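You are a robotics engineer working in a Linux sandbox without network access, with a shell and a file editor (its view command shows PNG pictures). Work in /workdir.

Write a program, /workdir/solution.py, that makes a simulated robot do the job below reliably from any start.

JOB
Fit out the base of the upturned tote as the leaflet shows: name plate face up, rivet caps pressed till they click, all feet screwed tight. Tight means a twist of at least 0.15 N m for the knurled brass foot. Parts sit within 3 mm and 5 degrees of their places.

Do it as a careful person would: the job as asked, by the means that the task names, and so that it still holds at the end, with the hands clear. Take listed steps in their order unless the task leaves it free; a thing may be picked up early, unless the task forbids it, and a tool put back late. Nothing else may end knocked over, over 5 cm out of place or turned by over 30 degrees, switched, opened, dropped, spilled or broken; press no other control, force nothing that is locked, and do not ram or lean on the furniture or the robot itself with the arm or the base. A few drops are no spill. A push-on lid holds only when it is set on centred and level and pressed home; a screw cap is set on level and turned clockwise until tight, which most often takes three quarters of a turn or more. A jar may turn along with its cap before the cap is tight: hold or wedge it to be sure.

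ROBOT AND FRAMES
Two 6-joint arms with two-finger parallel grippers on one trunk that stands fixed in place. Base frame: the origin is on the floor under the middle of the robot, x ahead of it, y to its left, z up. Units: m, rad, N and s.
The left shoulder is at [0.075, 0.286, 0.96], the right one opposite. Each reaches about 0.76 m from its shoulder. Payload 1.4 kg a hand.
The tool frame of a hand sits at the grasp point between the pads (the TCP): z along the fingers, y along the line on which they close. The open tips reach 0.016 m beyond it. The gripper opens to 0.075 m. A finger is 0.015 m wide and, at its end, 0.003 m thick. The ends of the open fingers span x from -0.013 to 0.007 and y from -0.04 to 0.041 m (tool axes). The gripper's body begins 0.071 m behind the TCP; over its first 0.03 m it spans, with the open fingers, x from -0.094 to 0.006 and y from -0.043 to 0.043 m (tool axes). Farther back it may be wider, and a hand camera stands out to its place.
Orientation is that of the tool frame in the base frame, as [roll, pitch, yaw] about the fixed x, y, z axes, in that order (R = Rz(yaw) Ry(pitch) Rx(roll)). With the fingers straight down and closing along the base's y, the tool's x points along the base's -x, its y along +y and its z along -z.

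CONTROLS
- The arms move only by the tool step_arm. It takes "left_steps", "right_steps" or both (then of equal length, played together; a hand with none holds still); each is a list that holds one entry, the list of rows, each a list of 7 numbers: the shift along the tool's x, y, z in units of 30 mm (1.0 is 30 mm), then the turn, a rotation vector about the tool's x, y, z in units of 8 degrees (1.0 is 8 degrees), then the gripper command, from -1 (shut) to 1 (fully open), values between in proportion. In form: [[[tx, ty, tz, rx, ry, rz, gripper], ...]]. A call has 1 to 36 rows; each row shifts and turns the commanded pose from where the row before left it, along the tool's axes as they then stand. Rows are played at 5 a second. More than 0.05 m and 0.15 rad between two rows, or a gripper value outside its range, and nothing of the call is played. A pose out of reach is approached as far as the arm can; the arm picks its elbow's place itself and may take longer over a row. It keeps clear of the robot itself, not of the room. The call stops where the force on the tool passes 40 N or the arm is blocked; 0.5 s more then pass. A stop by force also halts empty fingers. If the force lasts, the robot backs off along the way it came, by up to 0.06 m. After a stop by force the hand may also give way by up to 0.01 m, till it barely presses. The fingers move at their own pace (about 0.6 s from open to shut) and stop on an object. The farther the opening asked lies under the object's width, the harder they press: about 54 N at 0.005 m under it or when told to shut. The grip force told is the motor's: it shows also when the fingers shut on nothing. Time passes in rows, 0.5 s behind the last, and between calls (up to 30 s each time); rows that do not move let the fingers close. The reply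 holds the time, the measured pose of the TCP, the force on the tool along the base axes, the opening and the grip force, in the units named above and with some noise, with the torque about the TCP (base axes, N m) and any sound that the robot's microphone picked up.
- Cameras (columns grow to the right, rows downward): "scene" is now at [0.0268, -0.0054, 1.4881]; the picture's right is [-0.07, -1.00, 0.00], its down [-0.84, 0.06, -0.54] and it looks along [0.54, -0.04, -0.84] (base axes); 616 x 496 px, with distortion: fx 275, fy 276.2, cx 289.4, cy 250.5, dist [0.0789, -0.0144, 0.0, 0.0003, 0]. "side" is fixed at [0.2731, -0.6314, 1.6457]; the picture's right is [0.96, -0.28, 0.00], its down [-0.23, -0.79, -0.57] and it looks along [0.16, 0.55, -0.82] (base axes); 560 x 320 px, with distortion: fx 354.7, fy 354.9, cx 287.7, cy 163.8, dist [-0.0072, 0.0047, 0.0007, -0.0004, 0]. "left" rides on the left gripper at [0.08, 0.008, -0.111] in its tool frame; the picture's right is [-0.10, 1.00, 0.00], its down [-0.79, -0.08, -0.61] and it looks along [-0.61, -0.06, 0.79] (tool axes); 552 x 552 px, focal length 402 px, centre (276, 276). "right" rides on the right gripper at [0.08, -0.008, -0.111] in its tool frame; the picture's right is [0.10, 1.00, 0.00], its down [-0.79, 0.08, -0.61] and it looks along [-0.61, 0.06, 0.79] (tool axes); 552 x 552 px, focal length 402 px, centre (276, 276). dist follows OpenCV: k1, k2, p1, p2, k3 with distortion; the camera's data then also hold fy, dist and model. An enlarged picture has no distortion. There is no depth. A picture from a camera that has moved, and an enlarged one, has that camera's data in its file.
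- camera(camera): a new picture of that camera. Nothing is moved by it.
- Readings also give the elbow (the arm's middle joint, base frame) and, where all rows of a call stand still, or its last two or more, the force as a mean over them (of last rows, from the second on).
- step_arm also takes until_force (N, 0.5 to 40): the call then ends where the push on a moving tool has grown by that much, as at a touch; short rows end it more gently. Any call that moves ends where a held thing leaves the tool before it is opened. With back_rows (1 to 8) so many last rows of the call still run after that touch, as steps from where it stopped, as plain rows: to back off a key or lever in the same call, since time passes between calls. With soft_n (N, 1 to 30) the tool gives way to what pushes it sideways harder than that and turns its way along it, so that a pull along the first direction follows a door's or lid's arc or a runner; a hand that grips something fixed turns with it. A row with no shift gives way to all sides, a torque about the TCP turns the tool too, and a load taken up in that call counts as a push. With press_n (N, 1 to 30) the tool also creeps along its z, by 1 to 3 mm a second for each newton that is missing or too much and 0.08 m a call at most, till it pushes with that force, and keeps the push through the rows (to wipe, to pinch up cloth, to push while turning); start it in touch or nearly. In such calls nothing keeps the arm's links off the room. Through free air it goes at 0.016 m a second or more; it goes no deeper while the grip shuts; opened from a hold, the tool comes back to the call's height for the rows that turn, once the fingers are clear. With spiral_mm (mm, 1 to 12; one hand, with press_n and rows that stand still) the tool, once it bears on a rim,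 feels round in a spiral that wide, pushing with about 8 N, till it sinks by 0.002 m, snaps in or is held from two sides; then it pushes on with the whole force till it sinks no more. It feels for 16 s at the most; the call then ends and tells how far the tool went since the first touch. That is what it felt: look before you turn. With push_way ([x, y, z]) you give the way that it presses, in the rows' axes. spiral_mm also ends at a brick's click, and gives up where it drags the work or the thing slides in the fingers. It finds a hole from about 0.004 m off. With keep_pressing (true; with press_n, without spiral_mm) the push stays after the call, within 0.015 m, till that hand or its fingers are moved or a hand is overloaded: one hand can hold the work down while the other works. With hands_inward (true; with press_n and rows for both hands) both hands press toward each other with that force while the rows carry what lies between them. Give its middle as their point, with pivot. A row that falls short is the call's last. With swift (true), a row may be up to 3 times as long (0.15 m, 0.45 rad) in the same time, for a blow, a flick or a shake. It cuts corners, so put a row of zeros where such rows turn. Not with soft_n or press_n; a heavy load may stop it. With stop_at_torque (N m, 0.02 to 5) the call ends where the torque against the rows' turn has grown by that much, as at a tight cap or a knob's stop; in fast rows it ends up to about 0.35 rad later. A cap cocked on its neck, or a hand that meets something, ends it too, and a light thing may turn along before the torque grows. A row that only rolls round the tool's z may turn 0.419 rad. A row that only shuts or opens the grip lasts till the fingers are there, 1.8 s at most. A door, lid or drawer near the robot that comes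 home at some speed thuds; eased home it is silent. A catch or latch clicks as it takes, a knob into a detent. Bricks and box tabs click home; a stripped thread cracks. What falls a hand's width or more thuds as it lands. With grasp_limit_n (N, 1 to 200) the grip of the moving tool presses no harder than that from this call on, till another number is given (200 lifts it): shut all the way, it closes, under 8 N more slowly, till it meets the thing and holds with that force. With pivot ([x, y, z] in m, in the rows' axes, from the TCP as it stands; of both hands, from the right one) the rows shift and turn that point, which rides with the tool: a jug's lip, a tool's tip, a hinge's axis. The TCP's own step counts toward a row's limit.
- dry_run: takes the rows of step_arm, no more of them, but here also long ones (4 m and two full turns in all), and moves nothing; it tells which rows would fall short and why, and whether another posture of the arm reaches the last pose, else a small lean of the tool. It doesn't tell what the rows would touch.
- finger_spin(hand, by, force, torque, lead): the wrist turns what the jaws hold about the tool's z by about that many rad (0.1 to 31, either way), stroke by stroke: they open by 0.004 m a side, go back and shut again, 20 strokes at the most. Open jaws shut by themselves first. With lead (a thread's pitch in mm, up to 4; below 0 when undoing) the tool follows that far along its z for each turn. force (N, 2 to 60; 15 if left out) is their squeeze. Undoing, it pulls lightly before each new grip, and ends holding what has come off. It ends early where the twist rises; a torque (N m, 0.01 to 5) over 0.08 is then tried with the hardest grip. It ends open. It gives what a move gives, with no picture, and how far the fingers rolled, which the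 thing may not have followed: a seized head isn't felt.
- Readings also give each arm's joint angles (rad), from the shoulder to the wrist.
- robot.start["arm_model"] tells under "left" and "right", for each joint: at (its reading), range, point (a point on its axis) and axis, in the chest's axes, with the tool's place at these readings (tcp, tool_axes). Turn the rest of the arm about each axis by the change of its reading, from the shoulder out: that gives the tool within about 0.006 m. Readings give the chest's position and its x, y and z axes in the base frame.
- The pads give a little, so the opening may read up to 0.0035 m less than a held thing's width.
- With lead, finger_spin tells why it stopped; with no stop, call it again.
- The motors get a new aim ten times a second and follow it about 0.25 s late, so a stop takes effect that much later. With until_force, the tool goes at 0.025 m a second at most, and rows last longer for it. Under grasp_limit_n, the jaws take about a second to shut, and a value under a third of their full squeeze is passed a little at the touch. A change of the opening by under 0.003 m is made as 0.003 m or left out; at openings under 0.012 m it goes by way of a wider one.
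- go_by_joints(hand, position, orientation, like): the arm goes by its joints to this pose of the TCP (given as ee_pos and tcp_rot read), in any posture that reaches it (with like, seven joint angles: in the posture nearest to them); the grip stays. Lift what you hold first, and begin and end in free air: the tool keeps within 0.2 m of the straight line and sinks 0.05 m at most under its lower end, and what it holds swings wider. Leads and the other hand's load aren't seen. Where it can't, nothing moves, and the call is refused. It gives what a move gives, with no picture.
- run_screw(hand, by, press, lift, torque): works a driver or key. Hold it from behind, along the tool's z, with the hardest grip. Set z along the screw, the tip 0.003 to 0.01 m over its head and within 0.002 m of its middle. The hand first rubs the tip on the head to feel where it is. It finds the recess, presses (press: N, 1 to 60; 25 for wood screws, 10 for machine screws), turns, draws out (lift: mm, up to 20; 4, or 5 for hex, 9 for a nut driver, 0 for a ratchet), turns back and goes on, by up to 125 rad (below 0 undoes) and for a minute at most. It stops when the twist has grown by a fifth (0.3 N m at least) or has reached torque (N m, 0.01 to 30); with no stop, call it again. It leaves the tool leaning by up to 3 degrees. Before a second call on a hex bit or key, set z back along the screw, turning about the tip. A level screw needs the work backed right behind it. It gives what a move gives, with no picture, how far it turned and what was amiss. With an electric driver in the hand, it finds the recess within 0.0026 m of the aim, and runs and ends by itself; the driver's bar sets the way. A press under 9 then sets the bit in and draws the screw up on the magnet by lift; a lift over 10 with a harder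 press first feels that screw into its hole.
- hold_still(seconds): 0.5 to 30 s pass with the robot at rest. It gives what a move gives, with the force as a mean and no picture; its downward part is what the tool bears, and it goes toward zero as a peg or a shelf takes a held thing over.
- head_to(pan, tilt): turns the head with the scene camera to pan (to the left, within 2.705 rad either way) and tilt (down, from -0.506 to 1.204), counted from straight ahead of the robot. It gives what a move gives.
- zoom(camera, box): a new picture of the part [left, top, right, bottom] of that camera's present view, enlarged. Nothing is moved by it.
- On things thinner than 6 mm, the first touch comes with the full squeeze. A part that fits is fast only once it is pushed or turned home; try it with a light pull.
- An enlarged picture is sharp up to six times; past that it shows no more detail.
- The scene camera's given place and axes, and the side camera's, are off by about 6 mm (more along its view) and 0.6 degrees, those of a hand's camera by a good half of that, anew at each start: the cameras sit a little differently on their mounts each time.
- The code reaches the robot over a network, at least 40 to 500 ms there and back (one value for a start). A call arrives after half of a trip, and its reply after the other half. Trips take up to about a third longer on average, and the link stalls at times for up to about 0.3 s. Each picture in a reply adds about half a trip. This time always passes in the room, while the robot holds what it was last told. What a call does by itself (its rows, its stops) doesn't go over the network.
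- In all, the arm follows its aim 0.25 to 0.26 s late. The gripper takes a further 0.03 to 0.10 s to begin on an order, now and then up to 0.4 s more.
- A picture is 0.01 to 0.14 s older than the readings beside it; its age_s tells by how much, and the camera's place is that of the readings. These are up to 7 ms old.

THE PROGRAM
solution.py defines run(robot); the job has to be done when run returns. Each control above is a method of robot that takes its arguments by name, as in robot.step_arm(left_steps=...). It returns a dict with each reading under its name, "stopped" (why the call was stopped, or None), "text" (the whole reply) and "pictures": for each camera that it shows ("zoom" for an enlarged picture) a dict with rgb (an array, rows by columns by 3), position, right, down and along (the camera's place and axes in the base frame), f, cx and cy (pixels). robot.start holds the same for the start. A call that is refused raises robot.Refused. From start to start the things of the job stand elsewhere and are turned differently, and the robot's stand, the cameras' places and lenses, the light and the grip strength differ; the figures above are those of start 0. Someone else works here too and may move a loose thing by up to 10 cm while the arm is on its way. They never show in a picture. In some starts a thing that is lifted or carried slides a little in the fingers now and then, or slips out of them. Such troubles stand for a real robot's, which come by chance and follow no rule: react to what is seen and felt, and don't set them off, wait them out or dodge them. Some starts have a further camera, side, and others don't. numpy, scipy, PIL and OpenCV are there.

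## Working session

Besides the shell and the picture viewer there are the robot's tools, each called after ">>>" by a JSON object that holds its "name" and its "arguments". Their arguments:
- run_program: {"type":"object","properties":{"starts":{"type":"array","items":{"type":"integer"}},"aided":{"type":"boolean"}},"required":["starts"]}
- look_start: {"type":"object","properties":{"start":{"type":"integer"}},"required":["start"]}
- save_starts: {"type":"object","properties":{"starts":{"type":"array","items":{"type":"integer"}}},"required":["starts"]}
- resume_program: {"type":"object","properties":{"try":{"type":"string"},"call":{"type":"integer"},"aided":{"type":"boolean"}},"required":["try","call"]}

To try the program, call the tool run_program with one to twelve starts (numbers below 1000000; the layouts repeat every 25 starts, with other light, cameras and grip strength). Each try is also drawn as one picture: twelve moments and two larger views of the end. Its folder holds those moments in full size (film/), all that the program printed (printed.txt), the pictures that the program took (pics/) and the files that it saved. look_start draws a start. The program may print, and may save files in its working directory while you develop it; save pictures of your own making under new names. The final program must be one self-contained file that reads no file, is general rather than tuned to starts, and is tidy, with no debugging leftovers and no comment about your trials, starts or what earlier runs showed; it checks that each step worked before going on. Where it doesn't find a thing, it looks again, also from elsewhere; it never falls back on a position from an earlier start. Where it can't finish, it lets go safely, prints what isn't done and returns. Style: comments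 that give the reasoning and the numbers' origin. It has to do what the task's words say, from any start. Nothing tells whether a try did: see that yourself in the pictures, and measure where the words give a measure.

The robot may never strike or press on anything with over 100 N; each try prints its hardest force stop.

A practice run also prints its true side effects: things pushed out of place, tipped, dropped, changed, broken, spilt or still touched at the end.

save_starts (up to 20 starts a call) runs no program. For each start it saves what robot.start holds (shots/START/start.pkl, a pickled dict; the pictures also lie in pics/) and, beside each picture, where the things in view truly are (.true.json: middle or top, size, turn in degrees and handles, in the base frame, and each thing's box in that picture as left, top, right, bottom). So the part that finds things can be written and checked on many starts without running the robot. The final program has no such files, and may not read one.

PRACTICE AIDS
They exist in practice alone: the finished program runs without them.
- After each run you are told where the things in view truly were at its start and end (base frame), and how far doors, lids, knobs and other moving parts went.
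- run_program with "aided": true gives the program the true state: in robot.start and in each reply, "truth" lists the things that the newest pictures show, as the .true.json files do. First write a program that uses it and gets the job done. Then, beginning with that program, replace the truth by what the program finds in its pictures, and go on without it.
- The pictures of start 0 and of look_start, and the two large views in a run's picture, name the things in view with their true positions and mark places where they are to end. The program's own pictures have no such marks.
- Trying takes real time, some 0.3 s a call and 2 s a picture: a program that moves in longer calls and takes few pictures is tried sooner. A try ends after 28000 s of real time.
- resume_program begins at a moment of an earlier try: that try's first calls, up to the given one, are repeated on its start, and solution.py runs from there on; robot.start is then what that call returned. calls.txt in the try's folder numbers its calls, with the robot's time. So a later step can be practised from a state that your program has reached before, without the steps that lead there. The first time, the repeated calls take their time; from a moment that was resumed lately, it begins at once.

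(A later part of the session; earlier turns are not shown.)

```bash
cd /workdir; cat src/h_bench.py
```

```text
# ---------------------------------------------------------------------------------------------------------------
# What stands where, and which grips and stances there are
# ---------------------------------------------------------------------------------------------------------------
def box_round(kind, T, margin=0.002):
    """The upright box round a part."""
    level = flat(0, 0, 0, heading(T))
    corners = apply(inv(level) @ T, kind.corners)
    low, high = corners.min(0), corners.max(0)
    return box(level @ frame(p=(low + high) / 2), (high - low)[:2] / 2 + margin, low[2] - 0.01, high[2] + margin / 2)


def balls_round(kind, T):
    """Balls that cover a part."""
    reach = kind.half[0] - kind.half[1]
    centres = [(x, 0, kind.height / 2) for x in np.linspace(-reach, reach, 1 + int(reach / 0.008))]
    return np.c_[apply(T, centres), np.full(len(centres), kind.half[1] + 0.001)]


# The leaflet's steps in their order, with the seats on the tote. A foot's seat is where it sits before it is turned.
STEPS = {PLATE: [frame()], CAP: [frame(p=post + PLATE.height * UP) for post in POSTS],
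         RUNNER: [frame(p=(0, stud[1], 0)) for stud in STUDS[:2]], FOOT: [frame(p=stud + 0.0085 * UP) for stud in STUDS]}


class Bench:
    def __init__(self):
        self.board = None               # level frame, x along the board's length
        self.tote = None                # a Thing
        self.loose = []                 # Things
        self.fitted = []                # (kind, pose on the tote)

    def inside_board(self, p):
        """How far a point lies inside the board's edge."""
        return float((BOARD_HALF - np.abs(apply(inv(self.board), p)[:2])).min())

    def pins(self):
        return [(STUD, frame(p=p)) for p in STUDS] + [(POST, frame(p=p)) for p in POSTS]

    def landmarks(self):
        """The round things on the tote: its bare pins, and the caps and feet on the others."""
        covers = [(kind, at) for kind, at in self.fitted if kind.round]
        return covers + [pin for pin in self.pins() if all(norm((pin[1] - at)[:2, 3]) > 0.01 for _, at in covers)]

    def tote_boxes(self, T):
        return ([box(T, PLINTH_HALF + 0.002, 0.7, 0.78), box(T, TOTE_HALF + (0.002, 0.004), 0.7, T[2, 3])]
                + [box_round(kind, T @ at, 0.001) for kind, at in self.pins() + self.fitted])

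    def small_boxes(self, without=None):
        return ([box(self.board @ frame(p=(x, y, 0)), half, 0.7, top) for x, y, half, top in FIXTURES]
                + [box_round(part.kind, part.T) for part in self.loose if part is not without])

    def boxes(self, without=None, tote=None):
        if self.tote is None:           # till the bench has been seen, nothing on it is taken to be higher than the tote
            return FENCE + [box(flat(0.5, 0, 0, 0), (1, 1), 0.5, TOTE_Z + 0.02)]
        return (FENCE + [box(flat(0.5, 0, 0, 0), (1, 1), 0.5, TABLE_Z), box(self.board, BOARD_HALF, 0.5, BOARD_Z)]
                + self.tote_boxes(self.tote.T if tote is None else tote) + self.small_boxes(without))

    def missing(self):
        """The kinds of which not all parts have been found."""
        found = [part.kind for part in self.loose] + [kind for kind, _ in self.fitted]
        return [kind for kind, seats in STEPS.items() if found.count(kind) < len(seats)]

    def taken(self, p):
        """Whether a point lies in a part that is already known, or in a pin."""
        known = [(part.kind, part.T) for part in self.loose] + [(kind, self.tote.T @ at) for kind, at in self.landmarks()]
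        return any(gap(np.r_[p, 0][None], [box_round(kind, T, 0.002)]) < 0.002 for kind, T in known)

    def behind_tote(self, eyes, points):
        """For each eye and each point, whether the tote stands between them."""
        eyes, points = apply(inv(self.tote.T), eyes)[:, None], apply(inv(self.tote.T), points)
        hidden = False
        for z in (0.005, -0.03, -0.065, -0.1):
            t = (z - points[:, 2:]) / np.maximum(eyes[..., 2:] - points[:, 2:], 1e-3)
            hidden = hidden | (t > 0.0)[..., 0] & (np.abs(points + t * (eyes - points))[..., :2] < TOTE_HALF + 0.004).all(-1)
        return hidden & (points[:, 2] < -0.01)

    def postures(self, kind, T):
        """How a part seen near T may lie, as (how usual that is, orientation, height of what it lies on, doubt of tilt)."""
        inside = self.inside_board(T[:3, 3])
        floors = [TOTE_Z] if T[2, 3] > 0.85 else [BOARD_Z] * (inside > -0.008) + [TABLE_Z] * (inside < 0.002)
        if not kind.round:
            return [(0.0, rot_z(heading(T)), floor, 0.01) for floor in floors + [REST_Z] * (BOARD_Z in floors)]
        postures = [(0.15, np.eye(3), floor, 0.006) for floor in floors] + [(0.0, rot([np.pi, 0, 0]), floor, 0.006) for floor in floors]
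        postures += [(0.0, rot_z(yaw) @ rot([0, rad(95), 0]), floors[0], 0.15) for yaw in YAWS[::3]]
        if -0.02 < inside < 0.006:      # with one side on the board and the other on the table, a foot leans by 33 degrees
            p = apply(inv(self.board), T[:3, 3])
            axis = np.argmin(BOARD_HALF - np.abs(p[:2]))
            postures.append((0.05, rot(np.cross(UP, self.board[:3, axis]) * np.sign(p[axis]) * rad(33)), TABLE_Z, 0.08))
        return postures

    def recognise(self, kind, view, near):
        """(evidence, Thing) for the posture that best suits a picture of a part whose middle is seen toward near."""
        eye = view.T[:3, 3]

        def onto(T, floor):             # along the line of sight
            ray = apply(T, (0, 0, kind.height / 2)) - eye
            return shifted(T, ray * (floor - lowest(kind, T)) / ray[2])

        results = []
        for usual, R, floor, tilt in self.postures(kind, near):
            part = Thing(kind, onto(frame(R, near[:3, 3] - R[:, 2] * kind.height / 2), floor), 0.004, 0.003, tilt,
                         tilt if kind.round else 0.03)
            T, _, _ = fit_outline(kind, view, part.T, part.covariance, 0.008)
            score = usual + evidence(kind, view, T) - ((lowest(kind, T) - floor) / 0.015) ** 2
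            R = T[:3, :3] if tilt > 0.05 else R if kind.round else rot_z(heading(T))
            results.append((score, Thing(kind, onto(frame(R, T[:3, 3]), floor), 0.001, 0.0005, tilt / 2, tilt / 2)))
        return max(results, key=lambda result: result[0])


HOVER = 0.028                           # every grip and every placing is come down to from this much higher
CLEAR = 0.005                           # between each open finger and the part
LEANS = rad(np.arange(-30, 46, 5))      # beyond these the finger rail or the camera would touch what the part lies on
YAWS = rad(np.arange(-180, 180, 10))


def opening(kind):
    return 2 * (kind.half[1] + CLEAR)


def lean_cost(lean):
    """Leaning costs a little, and more once the camera's view gets too flat to show distance well."""
    return 0.3 * abs(lean) + 4 * max(0.0, lean - rad(25)) ** 2 + 4 * max(0.0, -lean - rad(20)) ** 2


def lean_in_hand(H):
    """The lean that the hand must have for a part that lies at H in it to be upright."""
    return float(np.arctan2(-H[0, 2], -H[2, 2]))


def lowest(kind, T):
    return float(apply(T, kind.corners)[:, 2].min())


def round_grip(kind, T, R):
    """Where a hand turned as R grips a round part at T: with the part's straight side as far inside the pads as can be,
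    while the fingertips stay 1.5 mm off the floor and would not keep the part from being stood on its underside."""
    middle = apply(T, (0, 0, kind.band / 2))
    x, deep = np.meshgrid(np.arange(-0.005, 0.0061, 0.00025), np.arange(0.0005, 0.0051, 0.00025))
    limits = [(-R[2], middle[2] - lowest(kind, T) - 0.0015)]
    if -0.4 < T[2, 2] < 0.9:
        limits.append((-R.T @ T[:3, 2], kind.band / 2 + 0.0015))
    beyond = np.max([(side - x) * down[0] + deep * down[2] - room for down, room in limits for side in (-0.006, 0.007)], 0)
    best = np.argmax(np.minimum(0.007 - x, x + 0.006) * deep - np.maximum(beyond, 0))
    return frame(R, middle - R @ vec(x.flat[best], 0, TIP_Z - deep.flat[best]))


def squared(kind, H):
    """How a part at H comes to lie when the pads close on it: midway between them and, if round, square to them."""
    middle = frame(p=(0.0 if kind.round else inv(H)[0, 3], 0, kind.band / 2))
    M = H @ middle
    turn = rot(np.cross(H[:3, 2], unit(H[:3, 2] * (1, 0, 1)))) if kind.round else np.eye(3)
    return frame(turn @ M[:3, :3], M[:3, 3] * (1, 0, 1)) @ inv(middle)


def slab_grip(kind, R, offset, under):
    """The tool in the frame of a plate or runner: its higher fingertip reaches that far under the underside."""
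    corner = vec(np.interp(-R[2, 0], (-0.25, 0.25), (-0.006, 0.007)), 0, TIP_Z)
    dip = min((R @ vec(x, 0, TIP_Z))[2] for x in (-0.006, 0.007))
    p = vec(offset, 0, 0) - R @ corner
    return frame(R, (p[0], p[1], -under - dip - kind.half[1] * abs(R[2, 1])))


def strain(arm, P, width, boxes):
    """The cost of working at the tool pose P, come down to from above: infinite if out of reach or room, else it grows
    with a nearly straight elbow, a joint near its end, and things close by. The fingertips may brush what is below."""
    q = arm.solve(P, margin=0.06)
    if q is None or gap(arm_hull(arm, q, width, caution=0.06) + (0, 0, 0.0015, 0), boxes) < 0:
        return np.inf
    over = arm.solve(shifted(P, HOVER * UP), q)
    if over is None:
        return np.inf
    to_end = np.minimum(q - arm.limits[0], arm.limits[1] - q)[[3, 4, 5]].min()
    return (1.5 * max(0.0, 0.95 - min(q[2], over[2])) + 2 * max(0.0, 0.25 - to_end)
            + 0.4 * (gap(arm_hull(arm, q, width, caution=0.15), boxes) < 0))


def cheapest(options, cost):
    """(total cost, option) of the best of the options (own cost, option), or (inf, None)."""
    best = (np.inf, None)
    for own, option in sorted(options, key=lambda entry: entry[0]):
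        if own >= best[0]:
            break
        total = own + cost(*option)
        if total < best[0]:
            best = (total, option)
    return best


def on_floor(kind, P, floor):
    """The tool pose P, raised if need be for the open fingertips to stay 1 mm over the floor; and by how much."""
    reach = opening(kind) / 2 + 0.003
    short = max(0.0, floor + 0.001 - apply(P, [(x, y, TIP_Z) for x in (-0.006, 0.007) for y in (-reach, reach)])[:, 2].min())
    return shifted(P, short * UP), short


def seat_stance(arm, kind, H, seat, tote, boxes):
    """(cost, pose on the tote) for setting a part that lies at H in the hand onto its seat, turned as is easiest."""
    if abs(lean_in_hand(H)) > rad(48):
        return np.inf, None
    turns = YAWS if kind.round else (0.0, np.pi)
    rolls = (0.0,) if kind.round else rad([0, -5, 5])       # the holes are wide enough for a slab to go on a little askew

    def cost(S):
        P, short = on_floor(kind, tote @ S @ inv(H), tote[2, 3])
        return np.inf if short > 0.0065 else 60 * short + strain(arm, P, opening(kind), boxes)

    total, option = cheapest([(3 * abs(roll), (seat @ frame(rot_z(turn) @ rot([roll, 0, 0])),))
                              for turn in turns for roll in rolls], cost)
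    return total + lean_cost(lean_in_hand(H)), option and option[0]


def grips(kind, T):
    """(cost, grip) of the ways to take a part that lies at T. A grip gives the tool's pose for the part's pose."""
    if kind.round:
        for yaw, lean in itertools.product(YAWS, LEANS):
            R = attitude(yaw, lean)
            askew = abs(R[:, 1] @ T[:3, 2])         # the pads want the part's axis square to their closing line
            if askew < (0.3 if abs(T[2, 2]) > 0.7 else 0.15):
                yield lean_cost(lean) + 4 * askew, functools.partial(round_grip, kind, R=R)
        return
    under = 0.001 if abs(lowest(kind, T) - REST_Z) < 0.003 else -0.0007
    for back, lean, tilt in itertools.product((0, np.pi), LEANS, rad([0, -5, 5, -10, 10] if under > 0 else [0])):
        for offset in (0.0, 0.03, -0.03, 0.07, -0.07) if kind is RUNNER else (0.0,):
            G = slab_grip(kind, attitude(back, lean, tilt), offset, under)
            yield lean_cost(lean) + 4 * abs(tilt) + 150 * offset ** 2, lambda T, G=G: T @ G


def stroke(arm, foot, boxes):
    """(cost, lean, first yaw, last yaw) of the best clockwise stroke on a foot; the longer and more upright the better."""
    azimuth = np.arctan2(*(foot[:3, 3] - arm.base)[1::-1])
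    yaws = azimuth + YAWS[::-1]
    best = (np.inf, None, None, None)
    for lean in sorted(LEANS[3:-1], key=abs):
        if lean_cost(lean) + 1 > best[0]:
            break
        G = inv(foot) @ round_grip(FOOT, foot, attitude(0, lean))
        costs = np.array([strain(arm, foot @ frame(rot_z(yaw)) @ G, opening(FOOT), boxes) for yaw in yaws])
        for first, steps in itertools.product(range(len(yaws)), range(3, 16)):
            if first + steps < len(yaws):
                cost = lean_cost(lean) + np.sqrt(15 / steps) + costs[first:first + steps + 1].max()
                best = min(best, (cost, lean, yaws[first], yaws[first + steps]), key=lambda entry: entry[0])
    return best


class Plan:
    """The best way to get a part to a seat: straight there, or first to a free spot on the mat. That serves to pass it to
    the other arm, to take it anew at a better lean, and to turn it over, since the hand can lean through 75 degrees
    between taking and setting down: from upside down onto its side, and from its side onto its underside."""
    DETOUR = 1.5                        # the cost of setting a part down and taking it again

    def __init__(self, boxes, bench, part, seat):
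        self.boxes, self.bench, self.part, self.kind, self.seat = boxes, bench, part, part.kind, seat
        self.known = {}

    def recall(self, work, arm, H):
        key = work.__name__, arm, round(lean_in_hand(H) / rad(2.5)) if self.kind.round else H.round(3).tobytes()
            self.known[key] = work(arm, H)
        return self.known[key][0]

    def seating(self, arm, H):
        return seat_stance(arm, self.kind, H, self.seat, self.bench.tote.T, self.boxes[arm])

    def taking(self, T, onward):
        """(cost, (arm, grip)) of the best way to take the part at T and go on with it."""
        def cost(arm, grip):
            P = grip(T)
            own = strain(arm, P, opening(self.kind), self.boxes[arm])
            return own + self.recall(onward, arm, squared(self.kind, inv(P) @ T)) if np.isfinite(own) else own

        near = [arm for arm in self.boxes if norm((T[:3, 3] - arm.base)[:2]) < 0.67 + self.kind.half[0]]
        return cheapest([(own, (arm, grip)) for own, grip in grips(self.kind, T) for arm in near], cost)

    def spots(self):
        """(cost from there on, pose) of some roomy places on the mat, in easy reach of the arm nearest to the seat."""
        bench, kind = self.bench, self.kind
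        things = bench.tote_boxes(bench.tote.T) + bench.small_boxes(self.part)
        goal = (bench.tote.T @ self.seat)[:3, 3]
        bases = sorted((arm.base for arm in self.boxes), key=lambda base: norm(base - goal))
        places = []
        for x, y, yaw in itertools.product(np.arange(-0.33, 0.34, 0.03), np.arange(-0.12, 0.13, 0.03),
                                           [0.0] if kind.round else rad([0, 30, -30])):
            T = bench.board @ flat(x, y, 0, yaw)
            balls = balls_round(kind, T)
            room = min(gap(balls, things), 0.03 + min(bench.inside_board(p) for p in balls[:, :3]) - kind.half[1])
            seating, fetching = (norm((T[:3, 3] - base)[:2]) for base in (bases[0], min(bases, key=lambda b: norm(b - self.part.T[:3, 3]))))
            if room > 0.035 or not kind.round and room > 0.012:
                places.append((3 * abs(seating - 0.36) + 3 * abs(fetching - 0.36) + 10 * max(0.0, 0.08 - room), T))
        chosen = []
        for own, T in sorted(places, key=lambda place: place[0]):
            if len(chosen) < 6 and all(norm(unnudge(inv(T) @ other) * (1, 1, 1, 0, 0, 0.1)) > 0.05 for _, other in chosen):
                chosen.append((own / 3 + self.taking(T, self.seating)[0], T))
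        return chosen

    def resting(self, arm, H):
        """(cost, the part's pose) for setting it down."""
        kind, options = self.kind, []

        def cost(S, again):
            P, short = on_floor(kind, S @ inv(H), BOARD_Z)
            if short > 0.006:
                return np.inf
            total = 100 * short + strain(arm, P, opening(kind), self.boxes[arm])
            if again is not None and np.isfinite(total):
                total += min(2.0, strain(arm, round_grip(kind, S, again), opening(kind), self.boxes[arm]))
            return total

        for onward, spot in self.spots:
            if not kind.round:
                options += [(onward, (spot @ flat(0, 0, 0, turn), None)) for turn in (0, np.pi)]
                continue
            for lean in LEANS:
                tilt = wrap(lean - lean_in_hand(H))
                quarters = int(abs(tilt) > rad(45)) + int(abs(tilt) > rad(125))     # the steady posture that it tips into
                own = onward + 0.2 * lean_cost(lean) + 2 * abs(abs(tilt) - quarters * np.pi / 2) + 1.5 * self.DETOUR * quarters
                for yaw in YAWS[::2]:
                    S = frame(attitude(yaw, lean) @ H[:3, :3], spot[:3, 3])
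                    again = attitude(yaw, LEANS[0 if tilt > 0 else -1]) if quarters else None
                    options.append((own, (shifted(S, (BOARD_Z - lowest(kind, S)) * UP), again)))
        total, option = cheapest(options, cost)
        return self.DETOUR + total, option and option[0]

    def going_on(self, arm, H):
        """(cost, (whether to the seat, pose on the tote or on the mat)) for a part that lies at H in the hand."""
        cost, S = self.seating(arm, H)
        detour = self.resting(arm, H) if cost > self.DETOUR + 1 else (np.inf, None)
        return (cost, (True, S)) if cost <= detour[0] else (detour[0], (False, detour[1]))
```

```bash
cd /workdir; cat src/i_hands.py src/j_work.py
```

```text
# ---------------------------------------------------------------------------------------------------------------
# Moving and looking with one arm at a time
# ---------------------------------------------------------------------------------------------------------------
# Drawn back beside the trunk, out of the other arm's way and out of the scene camera's view of the bench.
PARKED = {"left": vec(0.2, -0.25, 1.93, 1.46, 1.57, 0.2), "right": vec(-0.6, -0.25, 1.93, 1.46, 1.57, -0.6)}
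FINGERTIPS = [vec(0, 0, TIP_Z)]
STILL = np.eye(4)


class Hands(Rig):
    def __init__(self, robot):
        super().__init__(robot)
        self.bench = Bench()
        self.held = None                # the part in the working hand, with its pose in the tool's frame when gripped
        self.H = None                   # its pose there when last seen
        self.last_eye = None            # the arm and camera pose from which the tote was last seen

    def obstacles(self, arm, without=None, tote=None):
        other = next(a for a in self.arms.values() if a is not arm)
        balls = arm_hull(other, PARKED[other.hand], JAW_OPEN)[:-4]
        low, high = (balls[:, :3] - balls[:, 3:]).min(0), (balls[:, :3] + balls[:, 3:]).max(0)
        return self.bench.boxes(without, tote) + [box(frame(p=(low + high) / 2), (high - low) / 2, low[2], high[2])]

    def move(self, arm, path, **options):
        """Takes the tool through true poses, the first of which is where it is. Returns why it stopped, or None."""
        self.ease_off(arm)
        q, poses = arm.q, []
        for T in path:
            q = arm.solve(T, q, margin=-0.12)
            if q is None:
                raise Trouble("a pose is out of reach")
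            poses.append(arm.chain(q)[0])
        return self.play(arm, poses, **options)

    def go(self, arm, path, **options):
        stopped = self.move(arm, path, **options)
        if stopped:
            raise Trouble(f"a move was stopped: {stopped}")

    def rise(self, arm, height=HOVER):
        self.go(arm, line(arm.tool, shifted(arm.tool, height * UP), 0.01))

    def travel(self, arm, q, without=None):
        for other in self.arms.values():
            if other is not arm and q is not PARKED[arm.hand]:
                self.park(other)
        load = [balls_round(self.held.kind, self.H)] if self.held else []
        path = plan_route(arm, q, self.obstacles(arm, without), arm.width, load)
        if path is None:
            raise Trouble("there is no free way")
        stopped = self.play(arm, [arm.chain(q)[0] for q in path])
        if stopped:
            raise Trouble(f"the way was cut short: {stopped}")

    def park(self, arm):
        if np.abs(arm.q - PARKED[arm.hand]).max() > 0.2:
            self.travel(arm, PARKED[arm.hand])

    def reach_for(self, arm, P, without=None):
        q = arm.solve(P, margin=0.02)
        if q is None:
            raise Trouble("a pose is out of reach")
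        self.travel(arm, q, without)
        self.settle(arm, P, 0.002)

    def settle(self, arm, P, tolerance=0.0006, points=FINGERTIPS):
        """Adds what is missing to the command until the points (tool's frame) lie as they do at P. Friction makes the
        joints overshoot in turn, so after the first round the orientation is left alone unless it matters."""
        for i in range(6):
            now = arm.tool
            miss = apply(P, points) - apply(now, points)
            askew = norm(rotvec(now[:3, :3].T @ P[:3, :3]))
            if np.linalg.norm(miss, axis=1).max() < tolerance and askew < 0.02:
                return
            whole = i == 0 or askew > 0.015 or np.ptp(miss, axis=0).max() > tolerance
            self.go(arm, line(now, P if whole else shifted(now, miss.mean(0)), 0.01))

    def jaws(self, arm, width, **options):
        self.play(arm, [STILL] * 3, [width] * 2, **options)

    def bear(self, arm, steps, **options):
        """Plays steps (tool pose, downward force on the held part). The soft joints would turn a plain push downward
        into a slide sideways, so each joint is told just what it will give under that force. Ease off afterwards."""
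        path = [arm.chain(arm.q if arm.command is None else arm.command)[0]]
        for P, force in steps:
            q = arm.solve(P, arm.q, margin=-0.12)
            if q is None:
                raise Trouble("a pose is out of reach")
            arm.command = q + arm.give(q, (P @ self.H)[:3, 3], -force * UP)
            path += line(path[-1], arm.chain(arm.command)[0], 0.015, 0.1)[1:]
        stopped = self.play(arm, path, **options)
        if stopped:
            arm.command = None          # a stop sets the command back to where the arm is
        return stopped

    def ease_off(self, arm):
        if arm.command is not None:
            self.bear(arm, [(arm.tool, 0.0)])
            arm.command = None

    def look_at(self, arm, kind, T, margin):
        """A picture from the hand, enlarged round a part if that is small and wholly in view."""
        camera = arm.tool @ arm.camera_in_tool
        X = apply(inv(camera) @ T, (0, 0, kind.height / 2))
        focal, size = arm.lens
        uv, half = X[:2] / X[2] * focal + size / 2, max(size / 12, (kind.half[0] + margin) * focal / X[2])
        if not kind.round or np.abs(uv - size / 2).max() > size / 2 or half > size / 3:
            return self.look(arm.hand)
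        uv = np.clip(uv, half, size - half)
        return self.look(arm.hand, [*(uv - half), *(uv + half)])

    def see_held(self, arm, view=None):
        """Measures how the part lies in the hand. Each picture is weighed against how it was gripped, not against the
        pictures before, which all err alike. If it is not there, it has slid or swung round the pads."""
        part, kind = self.held, self.held.kind
        if not -0.0045 < arm.width - 2 * kind.half[1] < 0.004:
            raise Trouble(f"the {kind.name} is not in the hand")
        view = view if view and not kind.round else self.look_at(arm, kind, arm.tool @ self.H, 0.010)
        tool = view.T @ inv(arm.camera_in_tool)
        T, covariance, share = fit_outline(kind, view, tool @ part.T, part.covariance, 0.002)
        if share < 0.8:
            loose = Thing(kind, part.T, 0.003, 0.003, 0.05, 0.05)
            pads = frame(p=(0, 0, TIP_Z - 0.002))
            fits = [fit_outline(kind, view, tool @ pads @ frame(rot([0, swing, 0])) @ inv(pads) @ self.H, loose.covariance, 0.006)
                    for swing in (0, 0.1, -0.1, 0.2, -0.2, 0.35, -0.35)]
            best = max(fits, key=lambda fit: fit[2])
            if best[2] > share + 0.1:
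                T, covariance, share = best
                part.T, part.covariance = inv(tool) @ T, covariance
                part.loosen(0.0005, 0.0005, 0.02, 0.02)
        if share < 0.5:
            raise Trouble(f"the {kind.name} cannot be made out in the hand")
        self.H = inv(tool) @ T
        self.note("held", round(share, 2), self.H[:3, 3], round(np.degrees(lean_in_hand(self.H)), 1))

    def see_tote(self, arm):
        """Measures the tote as the arm finds it from where it stands now: by its seam, then by each pin or fitted part.
        What was seen from close by before still counts; what is left of the arm's error grows with the way since."""
        view, tote = self.look(arm.hand), self.bench.tote
        way = 1.0 if not self.last_eye or self.last_eye[0] is not arm else norm(view.T[:3, 3] - self.last_eye[1][:3, 3])
        self.last_eye = arm, view.T
        if way > 0.05:
            tote = self.bench.tote = Thing(None, flat(*tote.T[:2, 3], TOTE_Z, heading(tote.T)), 0.002, 0.0008, 0.004, 0.012)
        else:
            tote.loosen(0.0004 + 0.015 * way, 0.0003 + 0.01 * way, 0.002, 0.002)
        bare = view.hidden.copy()
        if self.held:
            corners = view.project(apply(arm.tool @ self.H, self.held.kind.corners))
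            cv2.fillConvexPoly(view.hidden, cv2.convexHull(corners.round().astype(np.int32)), 1)
        seam = SEAM.fit(view, inv(view.T) @ tote.T)
        if seam:
            into_camera = adjoint(seam[0])
            information = into_camera.T @ seam[1] @ into_camera
            tote.covariance = np.linalg.inv(np.linalg.inv(tote.covariance) + information)
            tote.T = tote.T @ nudge(tote.covariance @ information @ unnudge(inv(tote.T) @ view.T @ seam[0]))
        marks = sorted(self.bench.landmarks(), key=lambda mark: norm((tote.T @ mark[1])[:3, 3] - view.T[:3, 3]))
        found = sum(tote.refine(view, 0.002 + 0.002 * (not seam and way > 0.05), 0.75, mark) for mark in marks)
        view.hidden = bare
        self.note('tote', seam and seam[2], int(found), np.sqrt(np.diag(tote.covariance)))
        if not seam and not found and way > 0.05:
            raise Trouble("the tote is not where it was")
        return view


# ---------------------------------------------------------------------------------------------------------------
# The handwork
# ---------------------------------------------------------------------------------------------------------------
HOLD_N = 40
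TWIST_N = 28                            # the pads slip on a foot's rim at about 0.011 m times this: twice what is asked
FOOT_TIGHT = 0.005                      # a foot's underside over the leather when it is down on its runner


class Work(Survey):
    def pick(self, arm, part, grip):
        kind = part.kind
        self.jaws(arm, opening(kind))
        self.reach_for(arm, shifted(grip(part.T), HOVER * UP))
        part.loosen(0.002, 0.0007, 0.005, 0.0 if kind.round else 0.01)
        if not part.refine(self.look_at(arm, kind, part.T, 0.012), 0.006):
            raise Trouble(f"the {kind.name} is not where it was")
        if not np.isfinite(strain(arm, grip(part.T), opening(kind) - 0.003, self.obstacles(arm, part))):
            raise Trouble(f"the {kind.name} needs another grip")
        for height in (HOVER / 2, 0.0):
            self.settle(arm, shifted(grip(part.T), height * UP), 0.001)
            part.loosen(0.0003, 0.0003)
            part.refine(self.look_at(arm, kind, part.T, 0.008), 0.002)
        self.settle(arm, grip(part.T), 0.0008)
        self.jaws(arm, 0.0, grasp_limit_n=HOLD_N)
        self.bench.loose.remove(part)
        part.loosen(0.0004, 0.0003, 0.015, 0.0 if kind.round else 0.015)
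        self.H = inv(arm.tool) @ part.T
        self.H[1, 3] -= apply(self.H, (0.0 if kind.round else inv(self.H)[0, 3], 0, kind.band / 2))[1]    # the pads centre it
        self.held, part.T = part, self.H
        self.rise(arm)
        self.see_held(arm)

    def release(self, arm):
        self.ease_off(arm)
        self.jaws(arm, opening(self.held.kind))
        part, self.held = self.held, None
        part.T = arm.tool @ self.H
        return part

    def put_down(self, arm, S):
        """Sets the held part down at S."""
        kind = self.held.kind
        self.reach_for(arm, shifted(S @ inv(self.H), HOVER * UP))
        self.see_held(arm)
        self.settle(arm, on_floor(kind, S @ inv(self.H), BOARD_Z)[0], 0.001)
        part = self.release(arm)
        self.bench.loose.append(part)
        self.rise(arm)

    def holes(self, arm, S):
        """Where the held part's holes are on the tote: sideways from their places at S, and over the leather."""
        holes = self.held.kind.holes or [np.zeros(3)]
        return apply(inv(self.bench.tote.T) @ arm.tool @ self.H, holes) - apply(S, holes) * (1, 1, 0)

    def pose_for(self, S, aims, height):
        """The tool's pose that puts the held part's holes at aims from their places at S, at that height."""
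        turn = 0.0 if len(aims) == 1 else (aims[0] - aims[1]) @ S[:2, 1] / (2 * self.held.kind.holes[0][0])
        return self.bench.tote.T @ frame(rot_z(turn) @ S[:3, :3], (*(S[:2, 3] + aims.mean(0)), height)) @ inv(self.H)

    def set_on(self, arm, S):
        """Lets the held part down on its pins toward S, its pose on the tote.

        Friction scatters the hand by 0.7 mm, and the camera may misjudge the part by 2 mm along its line of sight, while
        a pin's tip finds a hole from 1.4 mm. So the part is dabbed down lightly, each time at the likeliest place left.
        """
        kind = self.held.kind
        tips = (POST if kind in (PLATE, CAP) else STUD).height
        points = apply(self.H, kind.holes or [np.zeros(3)])
        self.reach_for(arm, shifted(self.bench.tote.T @ S @ inv(self.H), HOVER * UP))
        view = self.see_tote(arm)
        self.see_held(arm, view)
        sight = self.bench.tote.T[:3, :2].T @ unit(apply(arm.tool, self.H[:3, 3]) - view.T[:3, 3])
        draw = np.random.default_rng(0).normal
        places = draw(size=(500, 1, 1)) * 0.0022 * sight + draw(size=(500, 1, 2)) * 0.0005
        places = places + draw(size=(500, len(points), 1)) * 0.0005 * S[:2, 1]

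        def finds(misses):
            return 0.9 / (1 + (np.linalg.norm(misses, axis=-1) / 0.0014) ** 4)

        chance, overlap = np.ones(len(places)), finds(places[:, None] - places).prod(2)
        for _ in range(14):
            aims = places[np.argmax(overlap @ chance)]
            for _ in range(2):
                self.settle(arm, self.pose_for(S, aims, tips + 0.0035), 0.0008, points)
                self.see_held(arm, self.see_tote(arm))
                if np.linalg.norm(self.holes(arm, S)[:, :2] - aims, axis=1).max() < 0.0013:
                    break
            self.note("aim", aims, "over", self.holes(arm, S))
            touch = self.pose_for(S, aims, tips - 0.0005)
            self.bear(arm, [(shifted(touch, 0.002 * UP), 0), (touch, 0), (touch, 2.5), (touch, 5), (touch, 5)])
            self.see_held(arm, self.see_tote(arm))
            holes = self.holes(arm, S)
            self.note("dab", holes)
            caught = holes[:, 2] < tips - 0.0022
            if caught.all():
                return
            found = finds(holes[:, :2] - places)
            chance *= np.where(caught, found, 1 - found).prod(1)
            self.rise(arm, tips + 0.005 - holes[:, 2].min())
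        raise Trouble(f"the {kind.name} does not go on")

    def sink(self, arm, S, force):
        """Bears on the part, which is on its pins, till it sinks no more."""
        for _ in range(4):
            holes = self.holes(arm, S)
            self.bear(arm, [(self.pose_for(S, holes[:, :2], max(holes[:, 2].mean() - 0.002, S[2, 3])), force)] * 2)
            self.note("sink", self.holes(arm, S))
            if holes[:, 2].mean() - self.holes(arm, S)[:, 2].mean() < 0.0005:
                return

    def note(self, *words):
        pass
```

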